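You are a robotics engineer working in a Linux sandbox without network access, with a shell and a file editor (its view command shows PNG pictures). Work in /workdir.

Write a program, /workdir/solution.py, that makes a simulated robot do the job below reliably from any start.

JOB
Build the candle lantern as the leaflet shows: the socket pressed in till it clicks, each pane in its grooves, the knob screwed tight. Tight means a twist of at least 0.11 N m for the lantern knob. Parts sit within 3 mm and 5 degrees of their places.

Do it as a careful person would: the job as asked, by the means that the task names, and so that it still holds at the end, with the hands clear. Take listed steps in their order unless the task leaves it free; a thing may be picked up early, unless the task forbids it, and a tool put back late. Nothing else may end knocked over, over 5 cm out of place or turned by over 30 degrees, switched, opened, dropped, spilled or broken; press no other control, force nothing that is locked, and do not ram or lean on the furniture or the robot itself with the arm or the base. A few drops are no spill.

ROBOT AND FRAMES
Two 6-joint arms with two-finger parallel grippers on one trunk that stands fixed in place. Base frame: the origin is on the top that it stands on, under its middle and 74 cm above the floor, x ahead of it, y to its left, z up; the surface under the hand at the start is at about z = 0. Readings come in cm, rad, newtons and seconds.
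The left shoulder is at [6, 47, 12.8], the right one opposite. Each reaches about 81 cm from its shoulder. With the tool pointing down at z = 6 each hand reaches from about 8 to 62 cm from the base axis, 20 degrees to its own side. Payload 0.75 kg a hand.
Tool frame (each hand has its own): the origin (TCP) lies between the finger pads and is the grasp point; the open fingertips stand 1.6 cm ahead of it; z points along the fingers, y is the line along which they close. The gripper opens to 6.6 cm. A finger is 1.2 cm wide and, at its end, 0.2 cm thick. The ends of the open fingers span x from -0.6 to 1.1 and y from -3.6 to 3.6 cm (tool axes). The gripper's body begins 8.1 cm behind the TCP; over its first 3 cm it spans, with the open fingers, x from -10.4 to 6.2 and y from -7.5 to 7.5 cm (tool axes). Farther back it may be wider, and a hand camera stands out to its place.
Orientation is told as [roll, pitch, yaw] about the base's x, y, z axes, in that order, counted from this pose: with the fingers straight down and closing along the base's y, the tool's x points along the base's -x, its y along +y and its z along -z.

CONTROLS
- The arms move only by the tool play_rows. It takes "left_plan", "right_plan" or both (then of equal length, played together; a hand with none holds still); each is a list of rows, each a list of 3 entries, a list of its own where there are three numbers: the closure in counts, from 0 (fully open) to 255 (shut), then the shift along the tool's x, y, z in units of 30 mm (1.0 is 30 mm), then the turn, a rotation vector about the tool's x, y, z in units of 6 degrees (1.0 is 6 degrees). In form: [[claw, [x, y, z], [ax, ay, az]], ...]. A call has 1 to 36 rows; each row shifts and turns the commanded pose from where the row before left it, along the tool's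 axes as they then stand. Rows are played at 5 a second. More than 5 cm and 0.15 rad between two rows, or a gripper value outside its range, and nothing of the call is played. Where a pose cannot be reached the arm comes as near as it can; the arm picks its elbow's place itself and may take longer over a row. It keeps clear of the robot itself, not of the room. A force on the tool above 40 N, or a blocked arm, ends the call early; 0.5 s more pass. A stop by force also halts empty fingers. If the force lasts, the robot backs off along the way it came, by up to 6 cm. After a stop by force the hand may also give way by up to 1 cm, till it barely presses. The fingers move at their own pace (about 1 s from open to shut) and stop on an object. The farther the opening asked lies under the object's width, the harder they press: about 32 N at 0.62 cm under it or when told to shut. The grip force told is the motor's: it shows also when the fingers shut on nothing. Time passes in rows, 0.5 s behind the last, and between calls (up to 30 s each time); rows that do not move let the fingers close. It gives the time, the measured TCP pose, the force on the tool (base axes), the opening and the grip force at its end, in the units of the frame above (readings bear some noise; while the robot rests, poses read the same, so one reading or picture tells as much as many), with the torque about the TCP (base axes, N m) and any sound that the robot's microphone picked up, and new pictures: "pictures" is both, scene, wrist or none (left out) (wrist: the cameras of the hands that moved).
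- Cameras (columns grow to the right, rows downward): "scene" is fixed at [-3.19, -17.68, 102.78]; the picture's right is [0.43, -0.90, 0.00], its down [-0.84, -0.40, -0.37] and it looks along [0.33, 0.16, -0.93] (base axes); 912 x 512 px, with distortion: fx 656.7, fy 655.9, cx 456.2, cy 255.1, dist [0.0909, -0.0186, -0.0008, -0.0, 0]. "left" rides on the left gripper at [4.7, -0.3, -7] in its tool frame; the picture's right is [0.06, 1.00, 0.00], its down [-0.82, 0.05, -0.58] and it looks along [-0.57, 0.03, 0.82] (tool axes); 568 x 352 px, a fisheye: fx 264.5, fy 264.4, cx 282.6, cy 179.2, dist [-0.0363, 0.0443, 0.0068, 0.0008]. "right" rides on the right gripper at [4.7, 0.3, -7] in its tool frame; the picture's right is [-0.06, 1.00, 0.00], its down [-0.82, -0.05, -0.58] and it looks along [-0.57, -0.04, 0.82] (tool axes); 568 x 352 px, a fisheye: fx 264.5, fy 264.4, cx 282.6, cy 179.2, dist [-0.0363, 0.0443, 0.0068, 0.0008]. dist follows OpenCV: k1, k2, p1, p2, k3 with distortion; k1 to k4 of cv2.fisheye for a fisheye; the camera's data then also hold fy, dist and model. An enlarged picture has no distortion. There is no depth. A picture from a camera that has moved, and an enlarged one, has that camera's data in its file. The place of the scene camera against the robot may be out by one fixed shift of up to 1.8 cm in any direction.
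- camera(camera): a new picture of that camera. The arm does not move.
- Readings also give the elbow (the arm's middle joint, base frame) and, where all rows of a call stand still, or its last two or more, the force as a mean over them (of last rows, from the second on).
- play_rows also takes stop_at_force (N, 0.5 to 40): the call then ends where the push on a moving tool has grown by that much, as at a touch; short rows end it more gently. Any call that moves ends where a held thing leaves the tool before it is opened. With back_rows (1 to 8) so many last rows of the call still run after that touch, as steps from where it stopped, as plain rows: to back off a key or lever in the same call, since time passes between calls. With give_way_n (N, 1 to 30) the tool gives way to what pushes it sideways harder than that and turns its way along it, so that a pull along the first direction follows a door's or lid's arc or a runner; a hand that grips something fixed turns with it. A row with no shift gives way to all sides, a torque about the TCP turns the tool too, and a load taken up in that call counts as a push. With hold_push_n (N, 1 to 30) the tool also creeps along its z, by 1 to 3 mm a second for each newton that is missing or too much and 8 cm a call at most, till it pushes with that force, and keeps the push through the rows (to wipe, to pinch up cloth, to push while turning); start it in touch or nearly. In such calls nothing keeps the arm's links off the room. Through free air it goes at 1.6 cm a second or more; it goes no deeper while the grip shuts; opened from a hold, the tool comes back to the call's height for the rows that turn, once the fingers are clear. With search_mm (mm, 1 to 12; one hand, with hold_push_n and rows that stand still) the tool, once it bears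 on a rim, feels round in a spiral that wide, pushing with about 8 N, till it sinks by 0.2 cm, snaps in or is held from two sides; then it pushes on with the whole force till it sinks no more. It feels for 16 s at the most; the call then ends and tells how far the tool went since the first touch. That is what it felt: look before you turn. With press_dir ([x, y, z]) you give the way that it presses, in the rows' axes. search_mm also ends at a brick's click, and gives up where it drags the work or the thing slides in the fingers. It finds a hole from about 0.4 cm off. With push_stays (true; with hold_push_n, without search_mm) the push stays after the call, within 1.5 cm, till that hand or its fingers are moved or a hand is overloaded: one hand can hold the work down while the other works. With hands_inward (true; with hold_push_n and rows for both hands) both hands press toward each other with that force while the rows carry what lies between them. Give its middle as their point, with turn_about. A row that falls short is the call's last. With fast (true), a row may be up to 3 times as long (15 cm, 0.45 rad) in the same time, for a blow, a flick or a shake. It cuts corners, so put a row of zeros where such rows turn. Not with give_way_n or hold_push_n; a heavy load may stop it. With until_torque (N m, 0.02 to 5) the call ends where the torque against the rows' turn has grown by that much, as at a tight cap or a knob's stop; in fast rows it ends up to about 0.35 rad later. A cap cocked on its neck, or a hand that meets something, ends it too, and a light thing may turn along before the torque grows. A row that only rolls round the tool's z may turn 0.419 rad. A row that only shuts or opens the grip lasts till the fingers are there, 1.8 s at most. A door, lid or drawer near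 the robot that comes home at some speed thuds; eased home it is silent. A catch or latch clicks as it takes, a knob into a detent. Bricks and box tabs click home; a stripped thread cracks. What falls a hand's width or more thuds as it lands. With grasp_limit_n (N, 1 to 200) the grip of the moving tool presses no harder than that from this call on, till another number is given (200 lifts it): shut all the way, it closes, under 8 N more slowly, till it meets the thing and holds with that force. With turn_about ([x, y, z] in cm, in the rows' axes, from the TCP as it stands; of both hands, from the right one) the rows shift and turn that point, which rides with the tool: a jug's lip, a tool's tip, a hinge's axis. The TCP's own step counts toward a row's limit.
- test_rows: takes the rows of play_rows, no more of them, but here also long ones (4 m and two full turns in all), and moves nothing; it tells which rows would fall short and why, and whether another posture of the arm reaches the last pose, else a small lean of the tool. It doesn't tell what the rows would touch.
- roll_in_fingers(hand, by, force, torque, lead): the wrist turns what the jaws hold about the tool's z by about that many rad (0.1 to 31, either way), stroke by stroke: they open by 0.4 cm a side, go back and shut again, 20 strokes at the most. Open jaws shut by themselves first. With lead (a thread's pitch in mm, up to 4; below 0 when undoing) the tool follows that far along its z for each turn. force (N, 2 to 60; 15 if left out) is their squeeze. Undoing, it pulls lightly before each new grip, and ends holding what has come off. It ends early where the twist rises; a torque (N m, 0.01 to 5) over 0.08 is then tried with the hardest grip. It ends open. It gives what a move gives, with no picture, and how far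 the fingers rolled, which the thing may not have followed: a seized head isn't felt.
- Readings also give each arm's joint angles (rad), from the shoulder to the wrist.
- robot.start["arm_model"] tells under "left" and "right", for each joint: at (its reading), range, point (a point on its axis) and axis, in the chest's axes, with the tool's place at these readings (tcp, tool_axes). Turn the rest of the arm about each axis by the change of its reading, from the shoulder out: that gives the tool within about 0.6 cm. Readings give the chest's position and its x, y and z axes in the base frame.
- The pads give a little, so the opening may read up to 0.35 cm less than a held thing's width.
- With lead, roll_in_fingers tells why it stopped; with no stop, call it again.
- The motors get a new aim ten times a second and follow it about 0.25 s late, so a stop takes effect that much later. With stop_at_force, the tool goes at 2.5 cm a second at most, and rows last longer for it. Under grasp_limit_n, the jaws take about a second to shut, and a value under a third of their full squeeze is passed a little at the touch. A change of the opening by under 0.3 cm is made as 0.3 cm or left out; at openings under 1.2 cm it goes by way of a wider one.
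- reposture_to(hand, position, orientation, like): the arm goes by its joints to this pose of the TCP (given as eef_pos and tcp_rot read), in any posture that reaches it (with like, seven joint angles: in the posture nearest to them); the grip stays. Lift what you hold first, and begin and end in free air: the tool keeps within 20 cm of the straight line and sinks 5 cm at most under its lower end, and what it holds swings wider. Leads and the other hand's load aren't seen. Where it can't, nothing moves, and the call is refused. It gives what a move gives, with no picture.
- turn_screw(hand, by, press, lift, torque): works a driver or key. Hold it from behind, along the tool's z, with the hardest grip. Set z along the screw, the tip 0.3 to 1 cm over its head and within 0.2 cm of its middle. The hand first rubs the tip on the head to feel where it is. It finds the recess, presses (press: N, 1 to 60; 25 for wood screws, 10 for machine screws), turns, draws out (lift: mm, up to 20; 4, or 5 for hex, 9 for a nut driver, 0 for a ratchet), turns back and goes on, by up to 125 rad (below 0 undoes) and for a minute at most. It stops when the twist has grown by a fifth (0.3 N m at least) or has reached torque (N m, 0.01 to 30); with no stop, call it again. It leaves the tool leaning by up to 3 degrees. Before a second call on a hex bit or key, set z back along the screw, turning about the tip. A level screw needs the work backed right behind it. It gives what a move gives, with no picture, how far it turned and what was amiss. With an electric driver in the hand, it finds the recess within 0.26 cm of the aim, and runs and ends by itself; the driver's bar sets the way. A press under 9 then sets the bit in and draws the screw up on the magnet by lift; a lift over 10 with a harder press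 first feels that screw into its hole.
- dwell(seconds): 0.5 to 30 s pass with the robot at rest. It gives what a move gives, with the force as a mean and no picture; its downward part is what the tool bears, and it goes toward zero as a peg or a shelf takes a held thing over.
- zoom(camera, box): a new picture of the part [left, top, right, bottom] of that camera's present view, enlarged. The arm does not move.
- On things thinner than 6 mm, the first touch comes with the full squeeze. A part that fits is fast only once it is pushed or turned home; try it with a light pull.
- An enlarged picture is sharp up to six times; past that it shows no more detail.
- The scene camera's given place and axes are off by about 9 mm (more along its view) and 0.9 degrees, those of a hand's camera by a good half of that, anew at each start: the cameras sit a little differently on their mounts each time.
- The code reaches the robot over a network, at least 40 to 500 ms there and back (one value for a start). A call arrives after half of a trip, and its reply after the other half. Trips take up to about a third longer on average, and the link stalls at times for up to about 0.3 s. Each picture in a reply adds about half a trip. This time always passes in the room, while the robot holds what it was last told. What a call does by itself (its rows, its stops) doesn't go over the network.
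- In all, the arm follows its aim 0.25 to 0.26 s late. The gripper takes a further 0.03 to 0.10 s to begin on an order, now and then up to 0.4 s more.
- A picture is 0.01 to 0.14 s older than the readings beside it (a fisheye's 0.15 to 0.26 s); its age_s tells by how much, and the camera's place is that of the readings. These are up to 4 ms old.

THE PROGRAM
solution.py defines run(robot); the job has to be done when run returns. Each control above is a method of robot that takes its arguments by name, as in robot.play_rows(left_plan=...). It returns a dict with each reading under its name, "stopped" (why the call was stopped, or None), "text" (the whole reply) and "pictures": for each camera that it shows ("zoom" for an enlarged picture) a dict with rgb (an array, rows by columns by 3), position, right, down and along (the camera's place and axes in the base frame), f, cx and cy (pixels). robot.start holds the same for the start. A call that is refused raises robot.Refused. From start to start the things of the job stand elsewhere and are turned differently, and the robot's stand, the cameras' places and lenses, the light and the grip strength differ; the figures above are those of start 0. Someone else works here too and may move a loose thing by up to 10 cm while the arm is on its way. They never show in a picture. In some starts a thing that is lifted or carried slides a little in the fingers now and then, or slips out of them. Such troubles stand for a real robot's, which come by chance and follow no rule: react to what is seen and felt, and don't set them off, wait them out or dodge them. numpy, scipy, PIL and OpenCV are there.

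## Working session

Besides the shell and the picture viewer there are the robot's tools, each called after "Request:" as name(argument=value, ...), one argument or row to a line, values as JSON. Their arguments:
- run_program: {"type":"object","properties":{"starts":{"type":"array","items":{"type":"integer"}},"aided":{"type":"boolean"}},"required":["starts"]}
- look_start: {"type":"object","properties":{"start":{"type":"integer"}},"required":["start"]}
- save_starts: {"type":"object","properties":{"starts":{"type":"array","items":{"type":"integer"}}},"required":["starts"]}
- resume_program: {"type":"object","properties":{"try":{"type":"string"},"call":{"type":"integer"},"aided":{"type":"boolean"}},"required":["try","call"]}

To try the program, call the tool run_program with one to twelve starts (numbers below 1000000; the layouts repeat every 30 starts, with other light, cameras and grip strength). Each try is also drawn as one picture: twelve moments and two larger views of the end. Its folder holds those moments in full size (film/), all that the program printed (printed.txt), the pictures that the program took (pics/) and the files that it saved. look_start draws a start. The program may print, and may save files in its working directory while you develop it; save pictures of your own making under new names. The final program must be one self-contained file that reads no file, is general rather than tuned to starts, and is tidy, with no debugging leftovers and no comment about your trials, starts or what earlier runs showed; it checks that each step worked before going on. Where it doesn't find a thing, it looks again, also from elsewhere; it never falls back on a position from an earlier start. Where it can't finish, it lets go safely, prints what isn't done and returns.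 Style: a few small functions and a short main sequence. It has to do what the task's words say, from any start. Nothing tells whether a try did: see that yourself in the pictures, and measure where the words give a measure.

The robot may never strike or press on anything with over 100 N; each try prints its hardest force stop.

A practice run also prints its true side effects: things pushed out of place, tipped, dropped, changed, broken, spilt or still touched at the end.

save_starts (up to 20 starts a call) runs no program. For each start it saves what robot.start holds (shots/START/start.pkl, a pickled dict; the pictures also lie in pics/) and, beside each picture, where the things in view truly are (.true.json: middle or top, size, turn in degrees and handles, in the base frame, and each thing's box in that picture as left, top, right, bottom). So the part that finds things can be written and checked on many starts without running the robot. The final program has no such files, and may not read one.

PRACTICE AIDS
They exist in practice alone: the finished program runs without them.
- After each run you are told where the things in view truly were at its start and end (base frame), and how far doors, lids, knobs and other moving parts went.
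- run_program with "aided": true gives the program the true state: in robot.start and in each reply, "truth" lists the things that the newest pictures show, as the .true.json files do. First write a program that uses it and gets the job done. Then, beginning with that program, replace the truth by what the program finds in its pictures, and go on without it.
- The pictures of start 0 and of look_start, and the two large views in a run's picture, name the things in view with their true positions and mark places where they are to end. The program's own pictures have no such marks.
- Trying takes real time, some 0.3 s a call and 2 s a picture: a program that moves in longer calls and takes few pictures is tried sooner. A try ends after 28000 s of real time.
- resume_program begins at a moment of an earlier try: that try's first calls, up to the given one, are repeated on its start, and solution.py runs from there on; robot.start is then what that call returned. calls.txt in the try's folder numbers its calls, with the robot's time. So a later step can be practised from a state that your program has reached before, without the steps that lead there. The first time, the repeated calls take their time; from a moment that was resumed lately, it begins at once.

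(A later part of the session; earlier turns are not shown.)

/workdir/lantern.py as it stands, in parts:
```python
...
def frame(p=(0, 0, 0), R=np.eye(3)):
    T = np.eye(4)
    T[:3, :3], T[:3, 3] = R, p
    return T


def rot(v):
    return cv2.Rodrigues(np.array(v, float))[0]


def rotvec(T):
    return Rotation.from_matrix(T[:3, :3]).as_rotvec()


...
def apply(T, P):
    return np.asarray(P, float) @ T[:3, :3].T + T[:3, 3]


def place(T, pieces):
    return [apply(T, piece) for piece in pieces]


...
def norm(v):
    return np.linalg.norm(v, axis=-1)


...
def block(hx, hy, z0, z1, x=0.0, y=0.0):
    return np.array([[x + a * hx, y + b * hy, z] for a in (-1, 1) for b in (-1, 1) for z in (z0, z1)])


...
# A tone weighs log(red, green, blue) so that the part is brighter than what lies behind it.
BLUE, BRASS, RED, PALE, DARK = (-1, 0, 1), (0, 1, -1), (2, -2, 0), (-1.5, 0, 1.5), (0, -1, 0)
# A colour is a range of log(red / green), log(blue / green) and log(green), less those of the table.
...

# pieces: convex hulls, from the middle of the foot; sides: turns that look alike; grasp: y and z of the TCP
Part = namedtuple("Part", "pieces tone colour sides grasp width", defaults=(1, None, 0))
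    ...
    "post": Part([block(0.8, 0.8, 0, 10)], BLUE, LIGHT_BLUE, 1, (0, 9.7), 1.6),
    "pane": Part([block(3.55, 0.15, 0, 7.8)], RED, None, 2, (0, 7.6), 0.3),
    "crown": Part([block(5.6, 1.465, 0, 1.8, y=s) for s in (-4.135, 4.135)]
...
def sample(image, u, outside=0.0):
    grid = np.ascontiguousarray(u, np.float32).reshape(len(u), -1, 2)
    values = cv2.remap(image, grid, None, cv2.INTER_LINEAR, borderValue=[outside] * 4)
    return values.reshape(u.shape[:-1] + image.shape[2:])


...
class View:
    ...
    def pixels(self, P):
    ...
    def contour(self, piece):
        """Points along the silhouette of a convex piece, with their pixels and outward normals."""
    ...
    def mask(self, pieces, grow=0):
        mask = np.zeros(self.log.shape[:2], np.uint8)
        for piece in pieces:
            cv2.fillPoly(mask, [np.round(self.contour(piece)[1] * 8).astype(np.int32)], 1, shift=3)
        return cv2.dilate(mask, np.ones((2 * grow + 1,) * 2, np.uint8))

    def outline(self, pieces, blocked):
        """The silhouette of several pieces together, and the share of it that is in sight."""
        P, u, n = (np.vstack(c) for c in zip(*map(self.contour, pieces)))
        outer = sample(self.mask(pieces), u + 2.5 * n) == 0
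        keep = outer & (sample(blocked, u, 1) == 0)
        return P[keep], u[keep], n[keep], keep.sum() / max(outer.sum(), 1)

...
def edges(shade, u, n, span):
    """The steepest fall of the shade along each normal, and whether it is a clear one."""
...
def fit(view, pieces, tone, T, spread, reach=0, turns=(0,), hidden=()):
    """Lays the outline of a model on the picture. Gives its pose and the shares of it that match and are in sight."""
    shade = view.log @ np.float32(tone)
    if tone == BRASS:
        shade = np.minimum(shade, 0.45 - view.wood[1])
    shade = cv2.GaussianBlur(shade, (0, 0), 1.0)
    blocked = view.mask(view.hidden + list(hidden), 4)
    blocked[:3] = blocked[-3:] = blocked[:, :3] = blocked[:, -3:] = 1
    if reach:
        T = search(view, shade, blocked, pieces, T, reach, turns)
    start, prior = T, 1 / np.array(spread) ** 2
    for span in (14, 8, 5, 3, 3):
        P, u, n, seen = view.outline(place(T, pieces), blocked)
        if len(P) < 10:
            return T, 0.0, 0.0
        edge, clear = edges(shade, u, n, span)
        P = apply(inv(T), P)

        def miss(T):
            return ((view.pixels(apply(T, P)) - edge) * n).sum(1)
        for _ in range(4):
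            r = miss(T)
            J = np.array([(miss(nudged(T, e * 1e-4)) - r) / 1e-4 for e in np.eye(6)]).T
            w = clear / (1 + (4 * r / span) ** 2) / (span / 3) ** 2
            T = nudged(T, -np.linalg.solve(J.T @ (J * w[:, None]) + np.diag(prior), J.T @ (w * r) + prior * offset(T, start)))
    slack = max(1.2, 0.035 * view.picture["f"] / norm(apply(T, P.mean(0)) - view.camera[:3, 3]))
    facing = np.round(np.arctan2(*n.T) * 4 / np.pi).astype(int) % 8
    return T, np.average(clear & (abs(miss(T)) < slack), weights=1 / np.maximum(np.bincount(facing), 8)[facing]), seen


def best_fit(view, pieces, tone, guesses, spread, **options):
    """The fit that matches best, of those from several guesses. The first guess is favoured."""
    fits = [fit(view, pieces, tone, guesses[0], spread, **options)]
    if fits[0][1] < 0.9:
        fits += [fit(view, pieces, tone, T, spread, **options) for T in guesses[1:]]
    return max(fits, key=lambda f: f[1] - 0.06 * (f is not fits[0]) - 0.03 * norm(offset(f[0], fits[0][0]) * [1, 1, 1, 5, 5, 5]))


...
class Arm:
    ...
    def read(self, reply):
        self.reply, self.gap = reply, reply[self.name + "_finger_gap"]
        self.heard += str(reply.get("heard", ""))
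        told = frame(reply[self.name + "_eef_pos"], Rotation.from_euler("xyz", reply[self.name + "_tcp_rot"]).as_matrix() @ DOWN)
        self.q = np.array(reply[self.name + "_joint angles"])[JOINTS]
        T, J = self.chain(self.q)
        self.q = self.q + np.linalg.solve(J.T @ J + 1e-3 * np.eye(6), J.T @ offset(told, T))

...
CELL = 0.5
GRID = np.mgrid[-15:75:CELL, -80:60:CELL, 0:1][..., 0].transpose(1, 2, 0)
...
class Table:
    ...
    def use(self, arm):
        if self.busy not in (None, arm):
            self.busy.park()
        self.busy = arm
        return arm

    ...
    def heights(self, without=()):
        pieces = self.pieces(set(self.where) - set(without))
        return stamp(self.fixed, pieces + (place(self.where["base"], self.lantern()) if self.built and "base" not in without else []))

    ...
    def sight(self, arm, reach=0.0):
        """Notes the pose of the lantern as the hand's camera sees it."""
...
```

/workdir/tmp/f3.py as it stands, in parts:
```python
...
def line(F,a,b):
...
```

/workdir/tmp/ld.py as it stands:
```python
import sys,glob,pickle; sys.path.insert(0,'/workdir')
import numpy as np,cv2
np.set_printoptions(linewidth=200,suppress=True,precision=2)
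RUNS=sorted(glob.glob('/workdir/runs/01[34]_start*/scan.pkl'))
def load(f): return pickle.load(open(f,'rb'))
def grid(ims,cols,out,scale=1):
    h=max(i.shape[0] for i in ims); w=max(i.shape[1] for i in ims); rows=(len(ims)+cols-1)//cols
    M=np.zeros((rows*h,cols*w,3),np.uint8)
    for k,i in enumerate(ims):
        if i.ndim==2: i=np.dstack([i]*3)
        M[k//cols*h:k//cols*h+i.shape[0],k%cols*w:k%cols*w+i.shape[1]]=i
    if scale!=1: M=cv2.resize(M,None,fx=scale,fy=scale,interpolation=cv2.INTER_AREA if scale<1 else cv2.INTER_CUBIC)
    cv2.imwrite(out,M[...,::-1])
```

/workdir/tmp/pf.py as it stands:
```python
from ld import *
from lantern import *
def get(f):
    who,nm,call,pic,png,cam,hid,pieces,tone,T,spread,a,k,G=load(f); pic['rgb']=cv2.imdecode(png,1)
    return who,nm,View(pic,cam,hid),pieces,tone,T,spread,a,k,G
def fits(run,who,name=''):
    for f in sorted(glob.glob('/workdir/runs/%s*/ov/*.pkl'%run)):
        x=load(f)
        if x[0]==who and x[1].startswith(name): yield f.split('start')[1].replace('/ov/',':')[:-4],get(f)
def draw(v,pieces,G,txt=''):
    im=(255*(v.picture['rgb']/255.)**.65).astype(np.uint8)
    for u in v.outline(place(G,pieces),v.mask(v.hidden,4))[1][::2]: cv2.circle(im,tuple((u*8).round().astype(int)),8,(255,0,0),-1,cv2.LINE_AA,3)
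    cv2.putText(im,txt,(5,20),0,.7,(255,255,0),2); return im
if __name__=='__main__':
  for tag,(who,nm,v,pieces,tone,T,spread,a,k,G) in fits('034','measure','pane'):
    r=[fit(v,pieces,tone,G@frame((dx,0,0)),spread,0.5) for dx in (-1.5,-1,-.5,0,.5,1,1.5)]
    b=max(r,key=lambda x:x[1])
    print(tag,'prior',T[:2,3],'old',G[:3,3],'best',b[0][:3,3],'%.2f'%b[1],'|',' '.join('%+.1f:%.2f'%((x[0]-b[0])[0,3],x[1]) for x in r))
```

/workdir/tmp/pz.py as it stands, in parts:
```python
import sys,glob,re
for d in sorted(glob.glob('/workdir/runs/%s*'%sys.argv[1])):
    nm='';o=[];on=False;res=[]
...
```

```bash
cd /workdir && cp lantern.py tmp/lantern_v2.py && python - <<'E'
import re
s=open('lantern.py').read()
s=s.replace('''        """The silhouette of several pieces together, and the share of it that is in sight."""
        P, u, n = (np.vstack(c) for c in zip(*map(self.contour, pieces)))
        outer = sample(self.mask(pieces), u + 2.5 * n) == 0
''','''        """The silhouette of several pieces together with the rims of their faces, and the share of it that is in sight."""
        contours = [self.contour(piece) for piece in pieces]
        P, u, n = (np.vstack(c) for c in zip(*contours))
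        face = np.repeat([len(piece) == 4 for piece in pieces], [len(contour[0]) for contour in contours])
        outer = face | (sample(self.mask(pieces), u + 2.5 * n) == 0)
''')
s=s.replace('''"pane": Part([block(3.55, 0.15, 0, 7.8)], RED,''','''"pane": Part([block(3.55, 0.15, 0, 7.8), block(3.55, 0.15, 0, 7.8)[1::2]], AMBER,''')
s=s.replace('''BLUE, BRASS, RED, PALE, DARK = (-1, 0, 1), (0, 1, -1), (2, -2, 0),''','''BLUE, BRASS, RED, AMBER, PALE, DARK = (-1, 0, 1), (0, 1, -1), (2, -2, 0), (2, -1, -1),''')
s=s.replace("# pieces: convex hulls, from","# pieces: convex hulls or four-cornered faces, from")
open('lantern.py','w').write(s)
E
cd tmp && cat > pi2.py <<'E'
from pf import *
import time
ims=[]
tone_=eval(sys.argv[1]); 
for run in ('028','034'):
 for tag,(who,nm,v,pieces,tone,T,spread,a,k,G) in fits(run,'inspect','pane'):
    if tag in '64:059 64:064 64:070 64:076 64:083 64:085 64:087 64:089 64:091' or (tag[:2]=='67' and tag[3:] not in('044','069','074')): continue
    u=v.pixels(np.vstack(pieces)); c=int(u[:,0].mean()); pieces=[pieces[0],pieces[0][1::2]]
    t=time.time()
    gs=[np.eye(4)]+[frame((x,0,0),rot([0,r,0])) for x in np.arange(-3,4)*.25 for r in (-.1,-.05,0,.05,.1)]
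    G,m,seen=best_fit(v,pieces,tone_,gs,spread)
    f0=fit(v,pieces,tone_,np.eye(4),spread)
    print(tag,'first %.2f best %.2f'%(f0[1],m),G[:3,3],np.degrees(rotvec(G)),'t %.1f'%(time.time()-t))
    im=(255*(v.picture['rgb']/255.)**.65).astype(np.uint8)
    P=apply(G,pieces[0]); 
    for p in v.pixels(P): cv2.line(im,(c-36,int(p[1])),(c-22,int(p[1])),(255,0,0),1)
    im=im[:,c-36:c+36].copy(); cv2.putText(im,tag,(2,12),0,.45,(255,255,0),1); ims.append(im)
ims=(ims+[ims[0]*0]*44)[:44]
W=np.vstack([np.hstack(ims[:22]),np.hstack(ims[22:44])]); cv2.imwrite('a.png',W[...,::-1])
E
python pi2.py AMBER
```

```text
60:047 first 0.92 best 0.92 [-0.02 -0.   -0.04] [-0.14  0.17 -0.32] t 0.0
60:053 first 0.82 best 0.82 [-0.16 -0.   -0.02] [-0.13 -0.37 -0.26] t 0.5
60:060 first 0.52 best 0.81 [-0.13  0.    0.54] [-0.19  1.52 -0.41] t 0.5
60:065 first 0.87 best 0.87 [-0.03 -0.   -0.07] [-0.15  0.1  -0.28] t 0.5
61:055 first 0.66 best 0.86 [ 0.25 -0.   -0.02] [-0.21  0.69 -0.39] t 0.5
61:062 first 0.70 best 0.88 [0.11 0.   0.21] [-0.22 -0.1  -0.54] t 0.5
61:069 first 0.86 best 0.86 [ 0.11 -0.01 -0.03] [-0.23  0.1  -0.32] t 0.5
61:074 first 0.82 best 0.82 [ 0.17 -0.    0.08] [-0.19  0.24 -0.27] t 0.5
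61:076 first 0.80 best 0.80 [-0.02 -0.    0.02] [0.   0.23 0.03] t 0.5
61:078 first 0.83 best 0.83 [-0.02 -0.    0.02] [0.01 0.25 0.06] t 0.5
61:080 first 0.78 best 0.78 [-0.03  0.    0.03] [-0.01  0.1  -0.02] t 0.5
61:082 first 0.82 best 0.82 [-0.03 -0.    0.03] [-0.    0.23  0.02] t 0.5
61:085 first 0.80 best 0.80 [-0.04  0.    0.02] [0.03 0.23 0.05] t 0.5
61:048 first 0.53 best 0.75 [-0.66  0.02 -0.09] [-0.08  0.21 -0.31] t 0.5
61:052 first 0.79 best 0.79 [0.03 0.01 0.12] [-0.15 -0.44 -0.28] t 0.5
61:056 first 0.79 best 0.87 [ 0.17 -0.02 -0.09] [-0.36  0.16 -0.6 ] t 0.5
61:060 first 0.86 best 0.86 [ 0.1  -0.   -0.04] [-0.19  0.28 -0.35] t 0.5
62:046 first 0.65 best 0.85 [-0.05  0.    0.27] [ 0.   -4.87 -0.28] t 0.5
62:050 first 0.60 best 0.60 [ 0.08 -0.    0.14] [-0.03 -2.4  -0.39] t 0.5
62:054 first 0.87 best 0.87 [ 0.08 -0.    0.03] [-0.11 -0.26 -0.23] t 0.5
62:058 first 0.73 best 0.73 [ 0.09 -0.01  0.1 ] [-0.   -2.23 -0.13] t 0.5
63:045 first 0.96 best 0.96 [-0.18 -0.   -0.08] [-0.04  0.18 -0.17] t 0.0
63:049 first 0.62 best 0.86 [-0.23  0.01 -0.11] [-0.14  0.23 -0.37] t 0.5
63:053 first 0.94 best 0.94 [-0.1   0.   -0.04] [-0.04 -0.21 -0.17] t 0.0
63:057 first 0.89 best 0.89 [-0.17  0.   -0.07] [-0.08  0.18 -0.23] t 0.5
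64:043 first 0.73 best 0.73 [-0.18 -0.03 -0.04] [-0.2   0.1   0.31] t 0.5
64:048 first 0.59 best 0.79 [ 0.22  0.01 -0.24] [-0.03 -2.29  0.  ] t 0.5
64:053 first 0.46 best 0.73 [-0.53 -0.03  0.28] [-0.26  0.24 -0.06] t 0.5
64:081 first 0.79 best 0.79 [-0.05 -0.    0.  ] [-0.02 -0.04 -0.2 ] t 0.5
65:043 first 0.80 best 0.80 [ 0.   -0.01 -0.06] [-0.4  -0.14 -0.32] t 0.5
65:047 first 0.86 best 0.86 [-0.08 -0.    0.01] [-0.32 -0.14 -0.4 ] t 0.5
65:051 first 0.78 best 0.78 [-0.15 -0.02 -0.01] [-0.46  0.15 -0.64] t 0.5
65:055 first 0.86 best 0.86 [ 0.04 -0.01 -0.12] [-0.34  0.15 -0.41] t 0.6
66:046 first 0.79 best 0.79 [-0.09  0.   -0.06] [-0.09 -0.1  -0.11] t 0.6
66:050 first 0.82 best 0.82 [-0.02  0.    0.05] [-0.1  -0.15 -0.13] t 0.6
66:054 first 0.81 best 0.81 [ 0.07 -0.02  0.06] [-0.2  -0.44  0.31] t 0.6
66:058 first 0.75 best 0.90 [ 0.03 -0.    0.01] [-0.09 -0.67 -0.08] t 0.5
67:044 first 0.61 best 0.90 [ 0.49  0.02 -0.05] [ 0.07 -6.62  0.37] t 0.6
67:069 first 0.72 best 0.82 [-0.06  0.02  0.33] [-0.03 -6.38 -0.05] t 0.5
67:074 first 0.71 best 0.79 [-0.05 -0.01 -0.01] [-0.14 -0.48 -0.15] t 0.5
68:047 first 0.82 best 0.82 [-0.07 -0.    0.03] [ 0.08 -0.67 -0.35] t 0.5
68:052 first 0.78 best 0.78 [-0.15 -0.01  0.1 ] [ 0.34 -0.63 -0.23] t 0.5
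68:056 first 0.70 best 0.70 [-0.04  0.   -0.04] [-0.1   0.09 -0.31] t 0.6
68:060 first 0.90 best 0.90 [ 0.03 -0.   -0.02] [-0.05 -0.18 -0.28] t 0.0
```

View /workdir/tmp/a.png

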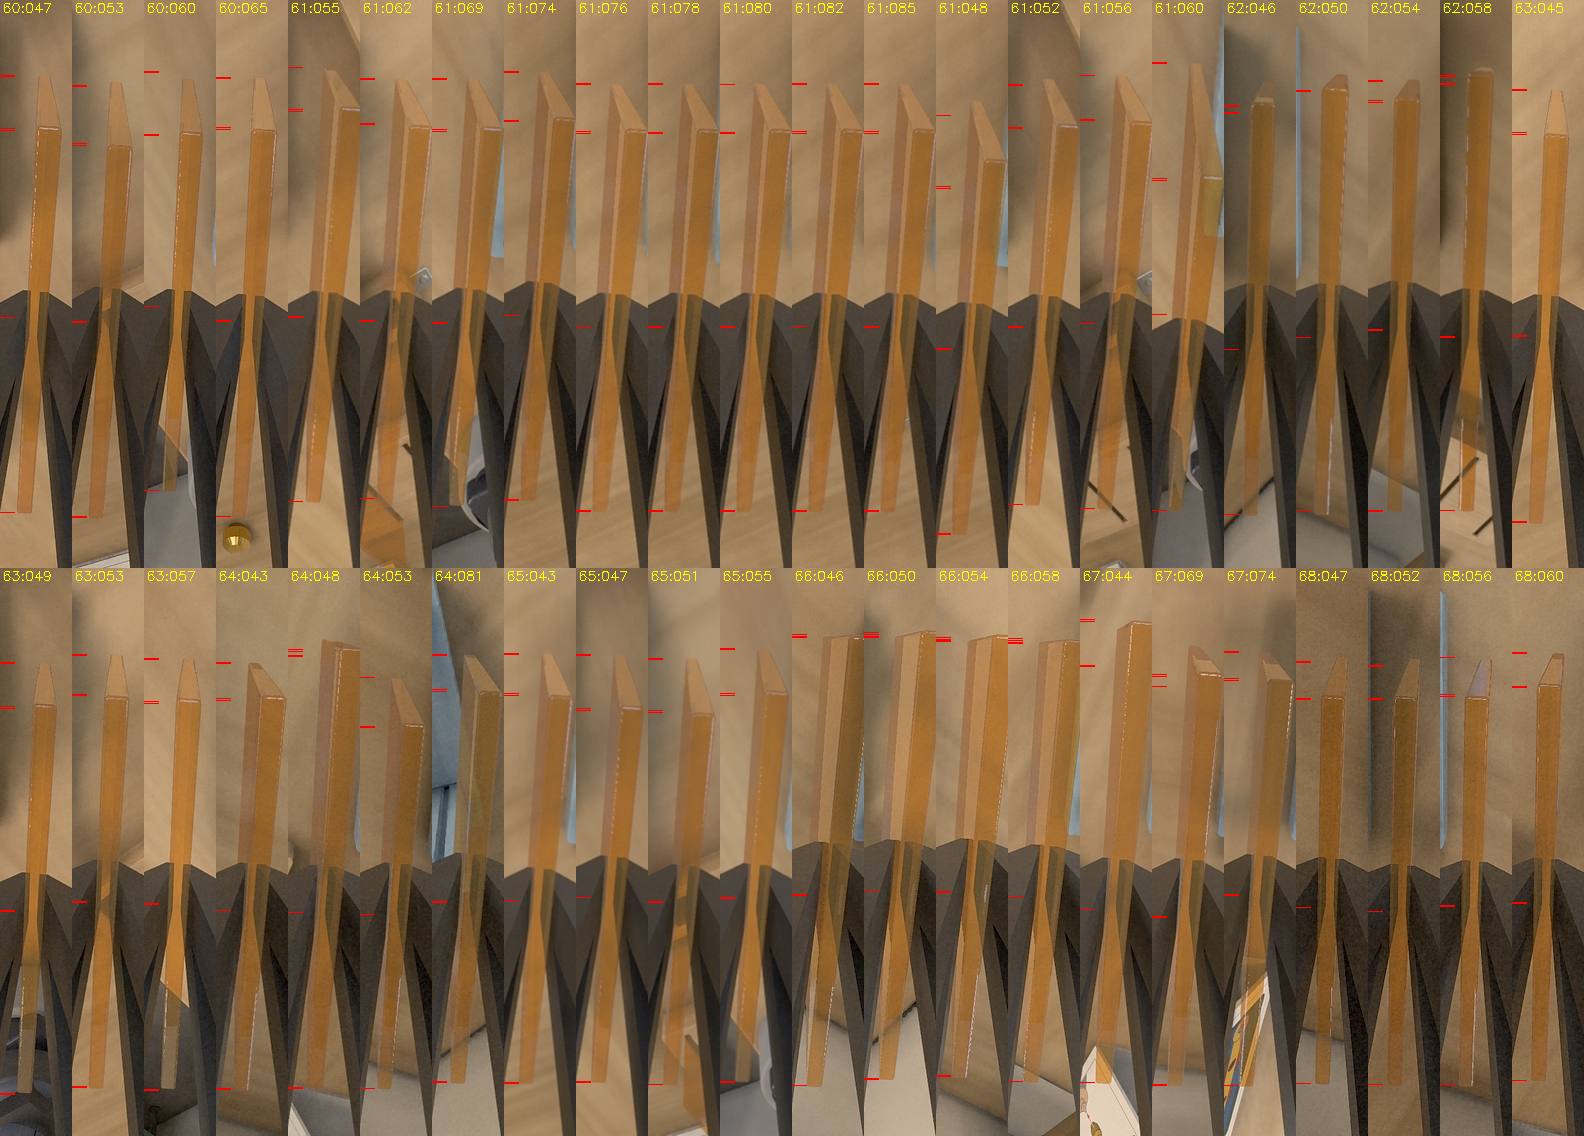

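```bash
cd /workdir/tmp && cat > pi3.py <<'E'
from pf import *
import matplotlib; matplotlib.use('Agg'); import matplotlib.pyplot as plt
fig,ax=plt.subplots(6,2,figsize=(16,11)); ax=iter(ax.ravel())
for tag,(who,nm,v,pieces,tone,T,spread,a,k,G) in fits('034','inspect','pane'):
    if tag not in '61:048 62:046 62:050 64:053 68:056 67:069': continue
    P=apply(G,pieces[0]); top=P[1::2]; bot=P[0::2]
    A,B=top[:2].mean(0),top[2:].mean(0)
    if A[0]<B[0]: A,B=B,A; b=bot[2:].mean(0)
    else: b=bot[:2].mean(0)
    line=np.vstack([np.linspace(b+(b-A)*3,A,150)[60:],np.linspace(A,B+(B-A)*.15,450)])
    u=v.pixels(line)
    a1,a2=next(ax),next(ax)
    for nm_,t in (('RED',RED),('AMBER',AMBER),('R-B',(1,0,-1))):
        sh=cv2.GaussianBlur(v.log@np.float32(t),(0,0),1.0)
        a1.plot(u[:,1],sample(sh,u),label=nm_)
        g=np.gradient(sh,axis=0); print(tag,nm_,'noise %.3f'%np.median(abs(g)),end=' | ')
        if nm_=='AMBER': a2.plot(u[:,1],sample(g,u))
    print(); a1.set_title(tag); a1.legend(fontsize=6); a2.grid()
plt.tight_layout(); plt.savefig('a.png',dpi=90)
E
python pi3.py
```

```text
Traceback (most recent call last):
  File "/workdir/tmp/pi3.py", line 2, in <module>
    import matplotlib; matplotlib.use('Agg'); import matplotlib.pyplot as plt
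    ^^^^^^^^^^^^^^^^^
ModuleNotFoundError: No module named 'matplotlib'
```

```bash
cd /workdir/tmp && cat > pi3.py <<'E'
from pf import *
ims=[]
for tag,(who,nm,v,pieces,tone,T,spread,a,k,G) in fits('034','inspect','pane'):
    if tag not in '61:048 62:046 62:050 64:053 68:056 67:069 63:049': continue
    c=int(v.pixels(np.vstack(pieces))[:,0].mean())
    for nm_,t in (('RED',RED),('AMBER',AMBER),('R-B',(1,0,-1))):
        sh=cv2.GaussianBlur(v.log@np.float32(t),(0,0),1.0)
        g=np.gradient(sh,axis=0); print(tag,nm_,'noise %.3f'%np.median(abs(g[:280])),end=' | ')
        im=np.clip((sh-np.median(sh[:280]))*150+70,0,255).astype(np.uint8)[:,c-36:c+36].copy(); cv2.putText(im,nm_,(2,12),0,.45,255,1); ims.append(im)
    print()
cv2.imwrite('a.png',np.hstack(ims))
E
python pi3.py
```

```text
61:048 RED noise 0.004 | 61:048 AMBER noise 0.005 | 61:048 R-B noise 0.003 | 
62:046 RED noise 0.004 | 62:046 AMBER noise 0.005 | 62:046 R-B noise 0.003 | 
62:050 RED noise 0.004 | 62:050 AMBER noise 0.004 | 62:050 R-B noise 0.003 | 
63:049 RED noise 0.005 | 63:049 AMBER noise 0.005 | 63:049 R-B noise 0.004 | 
64:053 RED noise 0.006 | 64:053 AMBER noise 0.007 | 64:053 R-B noise 0.005 | 
67:069 RED noise 0.004 | 67:069 AMBER noise 0.005 | 67:069 R-B noise 0.004 | 
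68:056 RED noise 0.007 | 68:056 AMBER noise 0.008 | 68:056 R-B noise 0.005 | 
```

View /workdir/tmp/a.png

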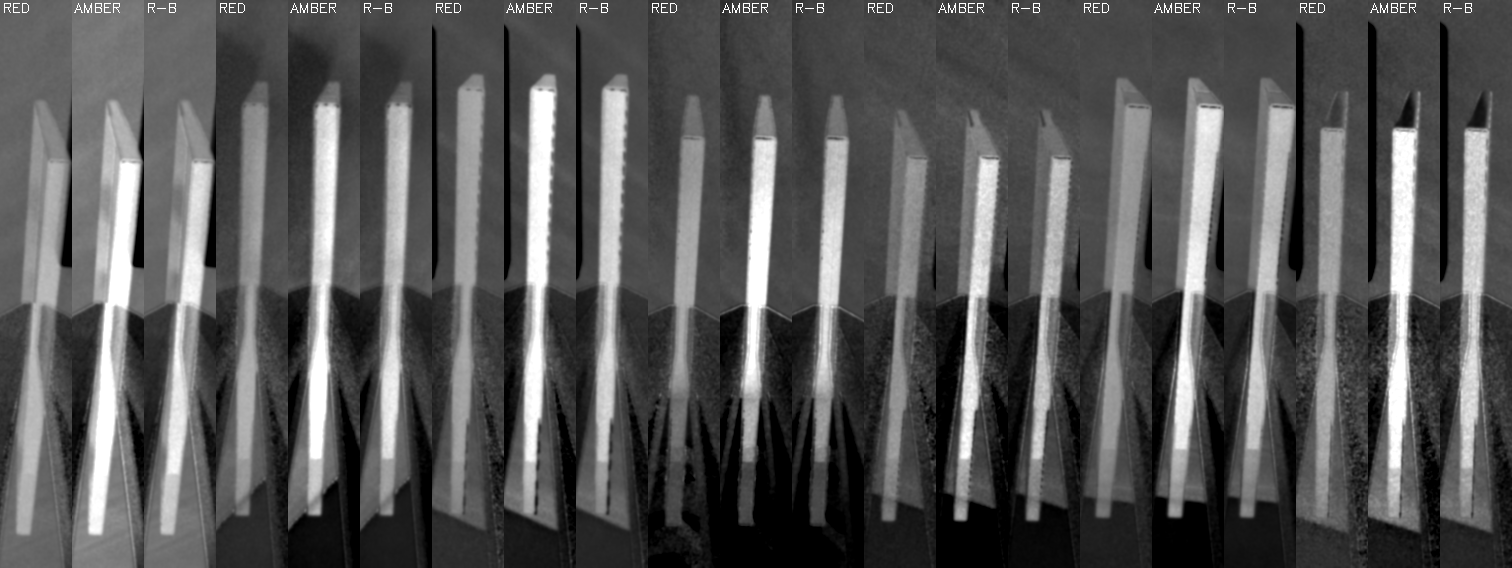

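```bash
cd /workdir/tmp && cat > pi4.py <<'E'
from pf import *
ims=[]
for tag,(who,nm,v,pieces,tone,T,spread,a,k,G) in fits('034','inspect','pane'):
    if tag not in '61:048': continue
    pieces=[pieces[0],pieces[0][1::2]]
    for x in (-.25,-.5,-.75):
        G,m,seen=fit(v,pieces,AMBER,frame((x,0,0)),spread)
        shade=cv2.GaussianBlur(v.log@np.float32(AMBER),(0,0),1.0)
        P,u,n,_=v.outline(place(G,pieces),v.mask(v.hidden,4)); e,clear=edges(shade,u,n,3); ok=clear&(abs(((u-e)*n).sum(1))<2)
        f=np.round(np.arctan2(*n.T)*4/np.pi).astype(int)%8
        print(x,G[:3,3],'%.2f'%m,[(b,int((f==b).sum()),int(ok[f==b].sum())) for b in range(8) if (f==b).any()])
        im=v.picture['rgb'].copy()
        for p,o in zip(u,ok): cv2.circle(im,tuple((p*8).round().astype(int)),8,(0,255,0) if o else (255,0,0),-1,cv2.LINE_AA,3)
        c=int(u[:,0].mean()); ims.append(im[:,c-60:c+60])
grid(ims,3,'a.png',1.6)
E
python pi4.py
```

```text
-0.25 [-0.31  0.02 -0.1 ] 0.61 [(0, 8, 1), (2, 114, 100), (3, 16, 11), (4, 8, 7), (6, 127, 117)]
-0.5 [-0.36  0.02 -0.09] 0.73 [(0, 7, 0), (2, 131, 112), (4, 8, 7), (6, 128, 120)]
-0.75 [-0.66  0.02 -0.09] 0.75 [(0, 8, 8), (2, 127, 109), (4, 7, 2), (6, 121, 109)]
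```

View /workdir/tmp/a.png

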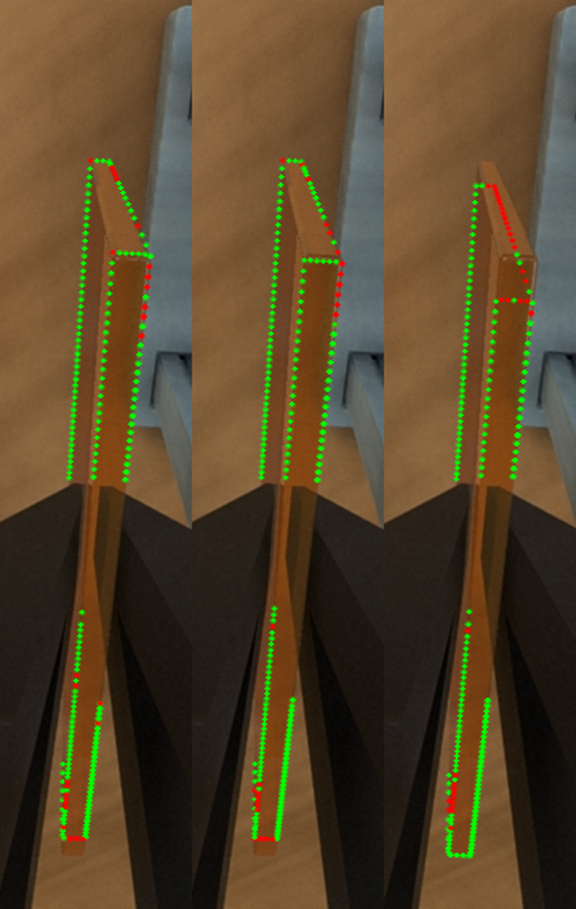

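```bash
cd /workdir && sed -i 's/- 0.03 \* norm(offset(f\[0\], fits\[0\]\[0\]) \* \[1, 1, 1, 5, 5, 5\]))/- norm(offset(f[0], guesses[0]) * [0.05, 0.05, 0.05, 1, 1, 1]))/; s/key=lambda f: f\[1\] - 0.06 \* (f is not fits\[0\]) /key=lambda f: f[1] /' lantern.py && grep -A6 "^def best_fit" lantern.py && cd tmp && sed -i 's/gs=\[np.eye(4)\].*/gs=[np.eye(4)]+[frame((x,0,z)) for x in np.arange(-2,3)*.3 for z in (-.35,0,.35)]; spread=[.4,.04,.4,.01,.02,.01]/' pi2.py && python pi2.py AMBER | awk '{printf "%s%s", $0, (NR%2?"   ":"\n")}' | sed 's/ t [0-9.]*//g; s/first //g; s/best //g'
```

```text
def best_fit(view, pieces, tone, guesses, spread, **options):
    """The fit that matches best, of those from several guesses. The first guess is favoured."""
    fits = [fit(view, pieces, tone, guesses[0], spread, **options)]
    if fits[0][1] < 0.9:
        fits += [fit(view, pieces, tone, T, spread, **options) for T in guesses[1:]]
    return max(fits, key=lambda f: f[1] - norm(offset(f[0], guesses[0]) * [0.05, 0.05, 0.05, 1, 1, 1]))

60:047 0.92 0.92 [-0.02 -0.   -0.04] [-0.14  0.17 -0.32]   60:053 0.81 0.89 [-0.18 -0.   -0.04] [-0.09  0.49 -0.27]
60:060 0.91 0.91 [-0.16  0.    0.61] [-0.17  0.61 -0.38]   60:065 0.82 0.86 [-0.03 -0.01 -0.07] [-0.17  0.04 -0.22]
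61:055 0.57 0.89 [ 0.25 -0.   -0.02] [-0.2   0.66 -0.38]   61:062 0.76 0.91 [0.1  0.01 0.23] [-0.19 -0.1  -0.5 ]
61:069 0.90 0.90 [ 0.11 -0.01 -0.03] [-0.23  0.14 -0.31]   61:074 0.85 0.87 [ 0.17 -0.    0.08] [-0.19  0.24 -0.28]
61:076 0.79 0.81 [-0.02 -0.    0.02] [0.01 0.23 0.04]   61:078 0.84 0.84 [-0.02 -0.    0.02] [0.01 0.26 0.06]
61:080 0.76 0.84 [ 0.02 -0.    0.02] [-0.02 -0.42  0.01]   61:082 0.79 0.84 [-0.02 -0.    0.02] [-0.    0.24  0.02]
61:085 0.81 0.82 [0.   0.   0.02] [ 0.02 -0.28  0.07]   61:048 0.48 0.90 [-0.31 -0.   -0.37] [-0.2   0.33 -0.28]
61:052 0.79 0.80 [0.03 0.01 0.12] [-0.16 -0.46 -0.28]   61:056 0.79 0.87 [ 0.12 -0.   -0.06] [-0.19  0.52 -0.29]
61:060 0.87 0.90 [ 0.1  -0.   -0.04] [-0.19  0.29 -0.36]   62:046 0.69 0.69 [-0.04 -0.01  0.67] [-0.16  0.34 -0.13]
62:050 0.63 0.75 [ 0.07 -0.03  0.79] [-0.27  0.3  -0.24]   62:054 0.70 0.85 [ 0.08 -0.    0.05] [-0.12 -0.25 -0.23]
62:058 0.61 0.67 [ 0.09 -0.    0.67] [ 0.14 -0.22 -0.14]   63:045 0.95 0.95 [-0.18 -0.   -0.08] [-0.04  0.18 -0.17]
63:049 0.84 0.86 [-0.23  0.01 -0.11] [-0.11  0.2  -0.39]   63:053 0.72 0.90 [-0.09  0.   -0.04] [-0.03 -0.1  -0.17]
63:057 0.89 0.93 [-0.17  0.   -0.08] [-0.08  0.21 -0.25]   64:043 0.74 0.81 [-0.18 -0.03 -0.04] [-0.19  0.08  0.33]
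64:048 0.67 0.83 [ 0.23 -0.   -0.36] [-0.12  0.15 -0.21]   64:053 0.61 0.76 [-0.55 -0.02  0.35] [-0.22 -0.71  0.03]
64:081 0.83 0.84 [-0.05 -0.   -0.  ] [-0.02 -0.07 -0.2 ]   65:043 0.76 0.87 [ 0.   -0.01 -0.06] [-0.36 -0.12 -0.25]
65:047 0.86 0.90 [-0.08 -0.    0.01] [-0.32 -0.12 -0.4 ]   65:051 0.80 0.85 [-0.2  -0.01  0.02] [-0.36  0.48 -0.46]
65:055 0.92 0.92 [ 0.04 -0.01 -0.13] [-0.34  0.19 -0.42]   66:046 0.81 0.84 [-0.09  0.   -0.06] [-0.09 -0.09 -0.1 ]
66:050 0.83 0.85 [-0.02  0.    0.05] [-0.1  -0.14 -0.14]   66:054 0.78 0.78 [ 0.11 -0.02  0.06] [-0.21 -0.86  0.36]
66:058 0.78 0.88 [ 0.03 -0.    0.  ] [-0.09 -0.56 -0.08]   67:044 0.60 0.87 [ 0.45 -0.01 -0.34] [-0.15 -0.4  -0.22]
67:069 0.61 0.80 [-0.   -0.01 -0.07] [-0.2   0.26 -0.42]   67:074 0.64 0.72 [-0.06 -0.    0.03] [-0.11 -1.15 -0.1 ]
68:047 0.83 0.83 [-0.06 -0.    0.03] [ 0.05 -0.68 -0.35]   68:052 0.76 0.84 [-0.67 -0.01  0.55] [-0.15 -0.49 -0.15]
68:056 0.61 0.69 [-0.04  0.   -0.05] [-0.1  0.2 -0.3]   68:060 0.88 0.91 [ 0.03 -0.   -0.03] [-0.05 -0.18 -0.28]
```

View /workdir/tmp/a.png

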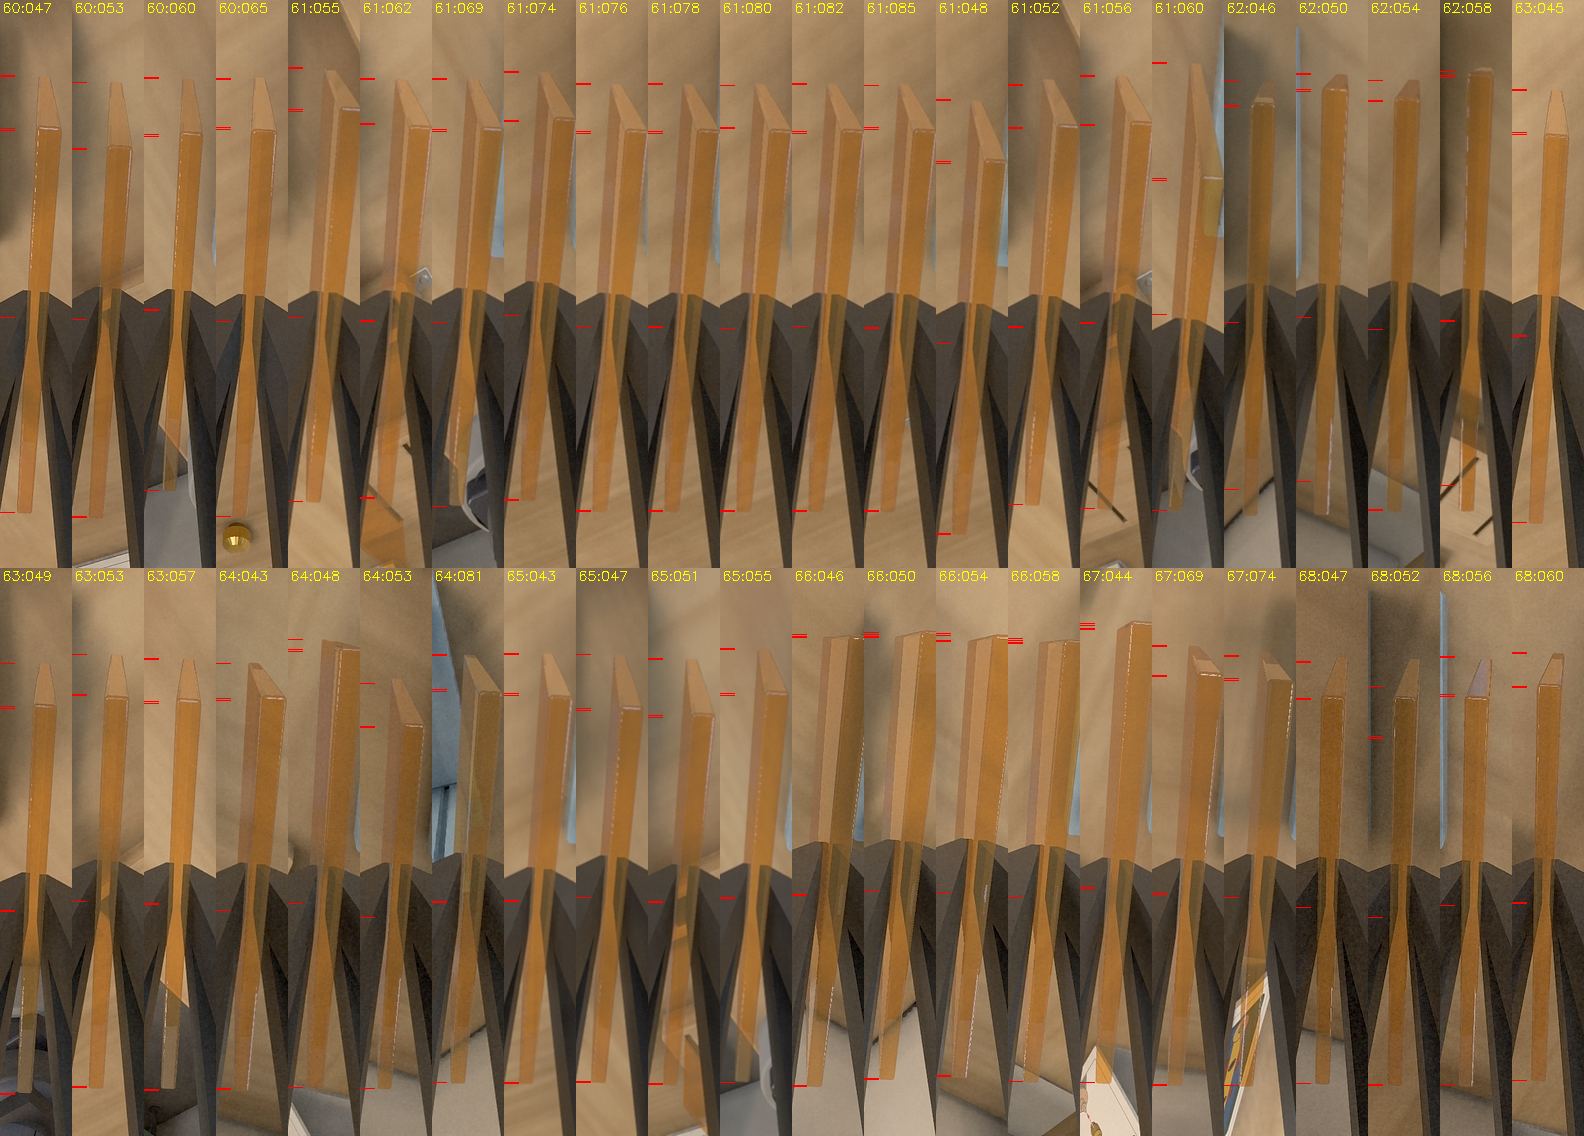

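```bash
cd /workdir && python - <<'E'
s=open('lantern.py').read()
s=s.replace('''    facing = np.round(np.arctan2(*n.T) * 4 / np.pi).astype(int) % 8
    return T, np.average(clear & (abs(miss(T)) < slack), weights=1 / np.maximum(np.bincount(facing), 8)[facing]), seen
''','''    alike = np.maximum((n @ n.T > 0.75).sum(1), 8)
    return T, np.average(clear & (abs(miss(T)) < slack), weights=1 / alike), seen
''')
s=s.replace("[0.05, 0.05, 0.05, 1, 1, 1]","[0.1, 0.1, 0.25, 1, 1, 1]")
open('lantern.py','w').write(s)
E
cd tmp; for t in RED AMBER; do python pi2.py $t | sed 's/ t [0-9.]*//g; s/first //g; s/best //g' | tr -d '[]' | awk '{printf "%s %s %s x%5.2f z%5.2f r%5.1f\n",$1,$2,$3,$4,$6,$8}' > $t.txt; done; paste RED.txt AMBER.txt | awk '{printf "%s%s", $0, (NR%2?"  || ":"\n")}'
```

```text
60:047 0.97 0.97 x-0.01 z-0.05 r  0.2	60:047 0.92 0.92 x-0.02 z-0.04 r  0.2  || 60:053 0.97 0.97 x-0.14 z-0.07 r  0.2	60:053 0.81 0.89 x-0.18 z-0.04 r  0.5
60:060 0.68 0.96 x-0.15 z 0.60 r  0.6	60:060 0.91 0.91 x-0.16 z 0.61 r  0.6  || 60:065 0.92 0.92 x-0.03 z-0.08 r  0.2	60:065 0.82 0.86 x-0.03 z-0.07 r  0.0
61:055 0.64 0.86 x 0.25 z-0.02 r  0.7	61:055 0.57 0.92 x 0.25 z-0.02 r  0.7  || 61:062 0.71 0.73 x 0.12 z 0.07 r -0.2	61:062 0.75 0.89 x 0.10 z 0.23 r -0.1
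61:069 0.90 0.90 x 0.12 z-0.04 r  0.1	61:069 0.90 0.90 x 0.11 z-0.03 r  0.1  || 61:074 0.89 0.89 x 0.21 z 0.06 r -0.2	61:074 0.87 0.87 x 0.17 z 0.07 r  0.3
61:076 0.88 0.88 x-0.02 z 0.01 r  0.2	61:076 0.79 0.80 x-0.02 z 0.02 r  0.2  || 61:078 0.87 0.89 x 0.02 z-0.00 r -0.2	61:078 0.88 0.88 x-0.02 z 0.02 r  0.2
61:080 0.86 0.87 x-0.02 z 0.01 r  0.2	61:080 0.80 0.83 x-0.03 z 0.03 r  0.1  || 61:082 0.86 0.89 x 0.02 z 0.00 r -0.3	61:082 0.79 0.84 x-0.02 z 0.02 r  0.2
61:085 0.74 0.85 x-0.03 z 0.01 r  0.3	61:085 0.84 0.84 x-0.03 z 0.02 r  0.3  || 61:048 0.48 0.90 x-0.31 z-0.38 r  0.3	61:048 0.48 0.90 x-0.31 z-0.37 r  0.3
61:052 0.82 0.83 x 0.04 z 0.11 r -0.3	61:052 0.82 0.82 x 0.03 z 0.12 r -0.5  || 61:056 0.78 0.86 x 0.16 z-0.08 r  0.0	61:056 0.77 0.85 x 0.12 z-0.06 r  0.5
61:060 0.86 0.90 x 0.10 z-0.05 r  0.2	61:060 0.87 0.90 x 0.10 z-0.04 r  0.3  || 62:046 0.70 0.74 x-0.00 z-0.03 r  0.1	62:046 0.67 0.68 x-0.39 z 0.36 r -1.2
62:050 0.69 0.69 x 0.09 z 0.38 r  0.2	62:050 0.63 0.63 x 0.08 z 0.14 r -2.4  || 62:054 0.81 0.90 x 0.09 z 0.02 r -0.2	62:054 0.65 0.82 x 0.08 z 0.05 r -0.2
62:058 0.80 0.80 x 0.15 z-0.03 r -0.6	62:058 0.61 0.67 x 0.14 z 0.10 r -2.8  || 63:045 1.00 1.00 x-0.18 z-0.09 r  0.2	63:045 0.95 0.95 x-0.18 z-0.08 r  0.2
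63:049 0.82 0.85 x-0.18 z-0.13 r -0.1	63:049 0.84 0.86 x-0.23 z-0.11 r  0.2  || 63:053 0.99 0.99 x-0.09 z-0.05 r -0.1	63:053 0.72 0.90 x-0.09 z-0.04 r -0.1
63:057 0.85 0.87 x-0.17 z-0.09 r  0.2	63:057 0.89 0.93 x-0.17 z-0.08 r  0.2  || 64:043 0.82 0.82 x-0.18 z-0.05 r  0.1	64:043 0.74 0.81 x-0.18 z-0.04 r  0.1
64:048 0.83 0.89 x 0.23 z-0.37 r  0.2	64:048 0.67 0.83 x 0.23 z-0.36 r  0.1  || 64:053 0.64 0.75 x-0.55 z 0.34 r -0.6	64:053 0.61 0.74 x-0.55 z 0.35 r -0.7
64:081 0.82 0.84 x-0.05 z-0.01 r  0.0	64:081 0.83 0.84 x-0.05 z-0.00 r -0.1  || 65:043 0.85 0.88 x 0.00 z-0.07 r -0.0	65:043 0.77 0.84 x 0.00 z-0.06 r -0.1
65:047 0.89 0.89 x-0.08 z-0.00 r -0.1	65:047 0.86 0.90 x-0.08 z 0.01 r -0.1  || 65:051 0.84 0.86 x-0.15 z-0.01 r  0.2	65:051 0.80 0.85 x-0.20 z 0.02 r  0.5
65:055 0.69 0.84 x 0.05 z-0.13 r  0.2	65:055 0.92 0.92 x 0.04 z-0.13 r  0.2  || 66:046 0.85 0.86 x-0.09 z-0.07 r -0.1	66:046 0.81 0.84 x-0.09 z-0.06 r -0.1
66:050 0.84 0.88 x 0.01 z 0.04 r -0.4	66:050 0.83 0.85 x-0.02 z 0.05 r -0.1  || 66:054 0.89 0.89 x 0.11 z 0.04 r -0.8	66:054 0.78 0.78 x 0.11 z 0.06 r -0.9
66:058 0.97 0.97 x 0.03 z-0.00 r -0.6	66:058 0.78 0.88 x 0.03 z 0.00 r -0.6  || 67:044 0.65 0.94 x 0.48 z-0.35 r -0.8	67:044 0.71 0.87 x 0.45 z-0.34 r -0.4
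67:069 0.82 0.82 x-0.00 z-0.07 r  0.2	67:069 0.62 0.80 x-0.00 z-0.07 r  0.3  || 67:074 0.84 0.85 x-0.05 z 0.00 r -0.8	67:074 0.64 0.72 x-0.06 z 0.03 r -1.1
68:047 0.82 0.83 x-0.01 z-0.05 r -0.4	68:047 0.83 0.83 x-0.06 z 0.03 r -0.7  || 68:052 0.85 0.88 x-0.13 z 0.02 r  0.5	68:052 0.83 0.83 x-0.16 z 0.15 r -1.3
68:056 0.77 0.77 x-0.04 z-0.05 r -0.1	68:056 0.61 0.69 x-0.04 z-0.05 r  0.2  || 68:060 0.91 0.91 x 0.03 z-0.03 r -0.2	68:060 0.85 0.88 x 0.03 z-0.03 r -0.2
```

```bash
cd /workdir && sed -i 's/\[1::2\]\], AMBER,/[1::2]], RED,/; s/BLUE, BRASS, RED, AMBER, PALE, DARK = (-1, 0, 1), (0, 1, -1), (2, -2, 0), (2, -1, -1),/BLUE, BRASS, RED, PALE, DARK = (-1, 0, 1), (0, 1, -1), (2, -2, 0),/' lantern.py && sed -n '253,257p' runs/034_start67/calls.txt | cut -c1-400; grep -E "^(25[0-9]|26[0-6]) " runs/034_start67/log.txt | cut -c1-150
```

```text
253 480.6 s play_rows
254 482.5 s play_rows
255 484.1 s play_rows
256 485.9 s play_rows
257 487.7 s play_rows
250  476  land left n 1 miss 0.071 dz 0.07
251  476 fit#46 sight  p [47.69 27.67 -0.08] d [-0.07  0.05  0.06] [ 0.02 -0.05  0.01] match 0.96 seen 0.89 f 450 (568, 568)
251  476  lean left [3.1  0.05]
254  482  land left n 3 miss 0.061 dz 0.07
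255  484  sink dz 0.19 F [3.6, -2.1, 9.5]
256  486  push left miss [ 0.07 -0.27  0.51] F [1.1, -2.2, 6.3]
256  486 MISSED 6.61 off 0.37
257  488  push left miss [-0.1  -0.1   0.12] F [-5.3, 1.8, -2.5]
259  489 fit#47 sight  p [47.72 27.65 -0.11] d [ 0.04 -0.01 -0.02] [ 0.01 -0.09 -0.12] match 0.97 seen 0.89 f 455 (568, 568)
259  489  lean left [3.15 0.12]
263  497  land left n 4 miss 0.058 dz 0.01
264  499  sink dz -0.05 F [1.1, -1.3, 1.4]
265  500  push left miss [ 0.05 -0.2   0.36] F [1.9, -1.6, 8.5]
266  502  push left miss [ 0.04 -0.28  0.45] F [0.8, -2.8, 6.8]
266  502 MISSED 4.55 off 0.36
```

```bash
cd /workdir && ls tmp/*.py | tr '\n' ' '; cat > tmp/site.py <<'E'
from ld import *
from lantern import *
import lantern as m
ims=[]
for d in sorted(glob.glob('/workdir/runs/%s*'%sys.argv[1])):
    t=load(d+'/state_socket.pkl'); H=t.heights()
    im=np.dstack([np.clip(H*20+(H>0)*60,0,255)]*3).astype(np.uint8)
    def px(p): return (int((p[1]-GRID[0,0,1])/CELL),int((p[0]-GRID[0,0,0])/CELL))
    cv2.circle(im,px(t.site[:2,3]),23,(255,0,0),1); cv2.circle(im,px(t.left.shoulder),60,(0,255,0),1); cv2.circle(im,px(t.left.shoulder),88,(0,120,0),1)
    im=im[::-1,::-1].copy(); cv2.putText(im,d[-2:],(2,12),0,.45,(255,255,0),1); ims.append(im)
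    print(d[-2:],t.site[:2,3],norm(t.site[:2,3]-t.left.shoulder[:2]).round(1))
grid(ims,4,'/workdir/tmp/a.png',1.4)
E
cd tmp && python site.py 034 2>&1 | tail -12
```

```text
tmp/an1.py tmp/an2.py tmp/an3.py tmp/c1.py tmp/cal.py tmp/dry.py tmp/f1.py tmp/f2.py tmp/f3.py tmp/f4.py tmp/f5.py tmp/fit0.py tmp/g.py tmp/g1.py tmp/g2.py tmp/g3.py tmp/g4.py tmp/g5.py tmp/g6.py tmp/h1.py tmp/h2.py tmp/h3.py tmp/h4.py tmp/h5.py tmp/lantern_v1.py tmp/lantern_v2.py tmp/lay.py tmp/lay2.py tmp/ld.py tmp/mock.py tmp/mont.py tmp/ov.py tmp/pf.py tmp/pi.py tmp/pi2.py tmp/pi3.py tmp/pi4.py tmp/pz.py tmp/reach.py tmp/side.py tmp/sum.py tmp/yaw.py 61 [13.  17.5] 30.3
62 [48.5 37.5] 43.5
63 [ 6.5 20.5] 26.5
64 [44. 30.] 41.6
65 [12.5 18. ] 29.7
66 [48.5 37. ] 43.7
67 [47. 28.] 45.2
68 [45.5 30. ] 43.0
```

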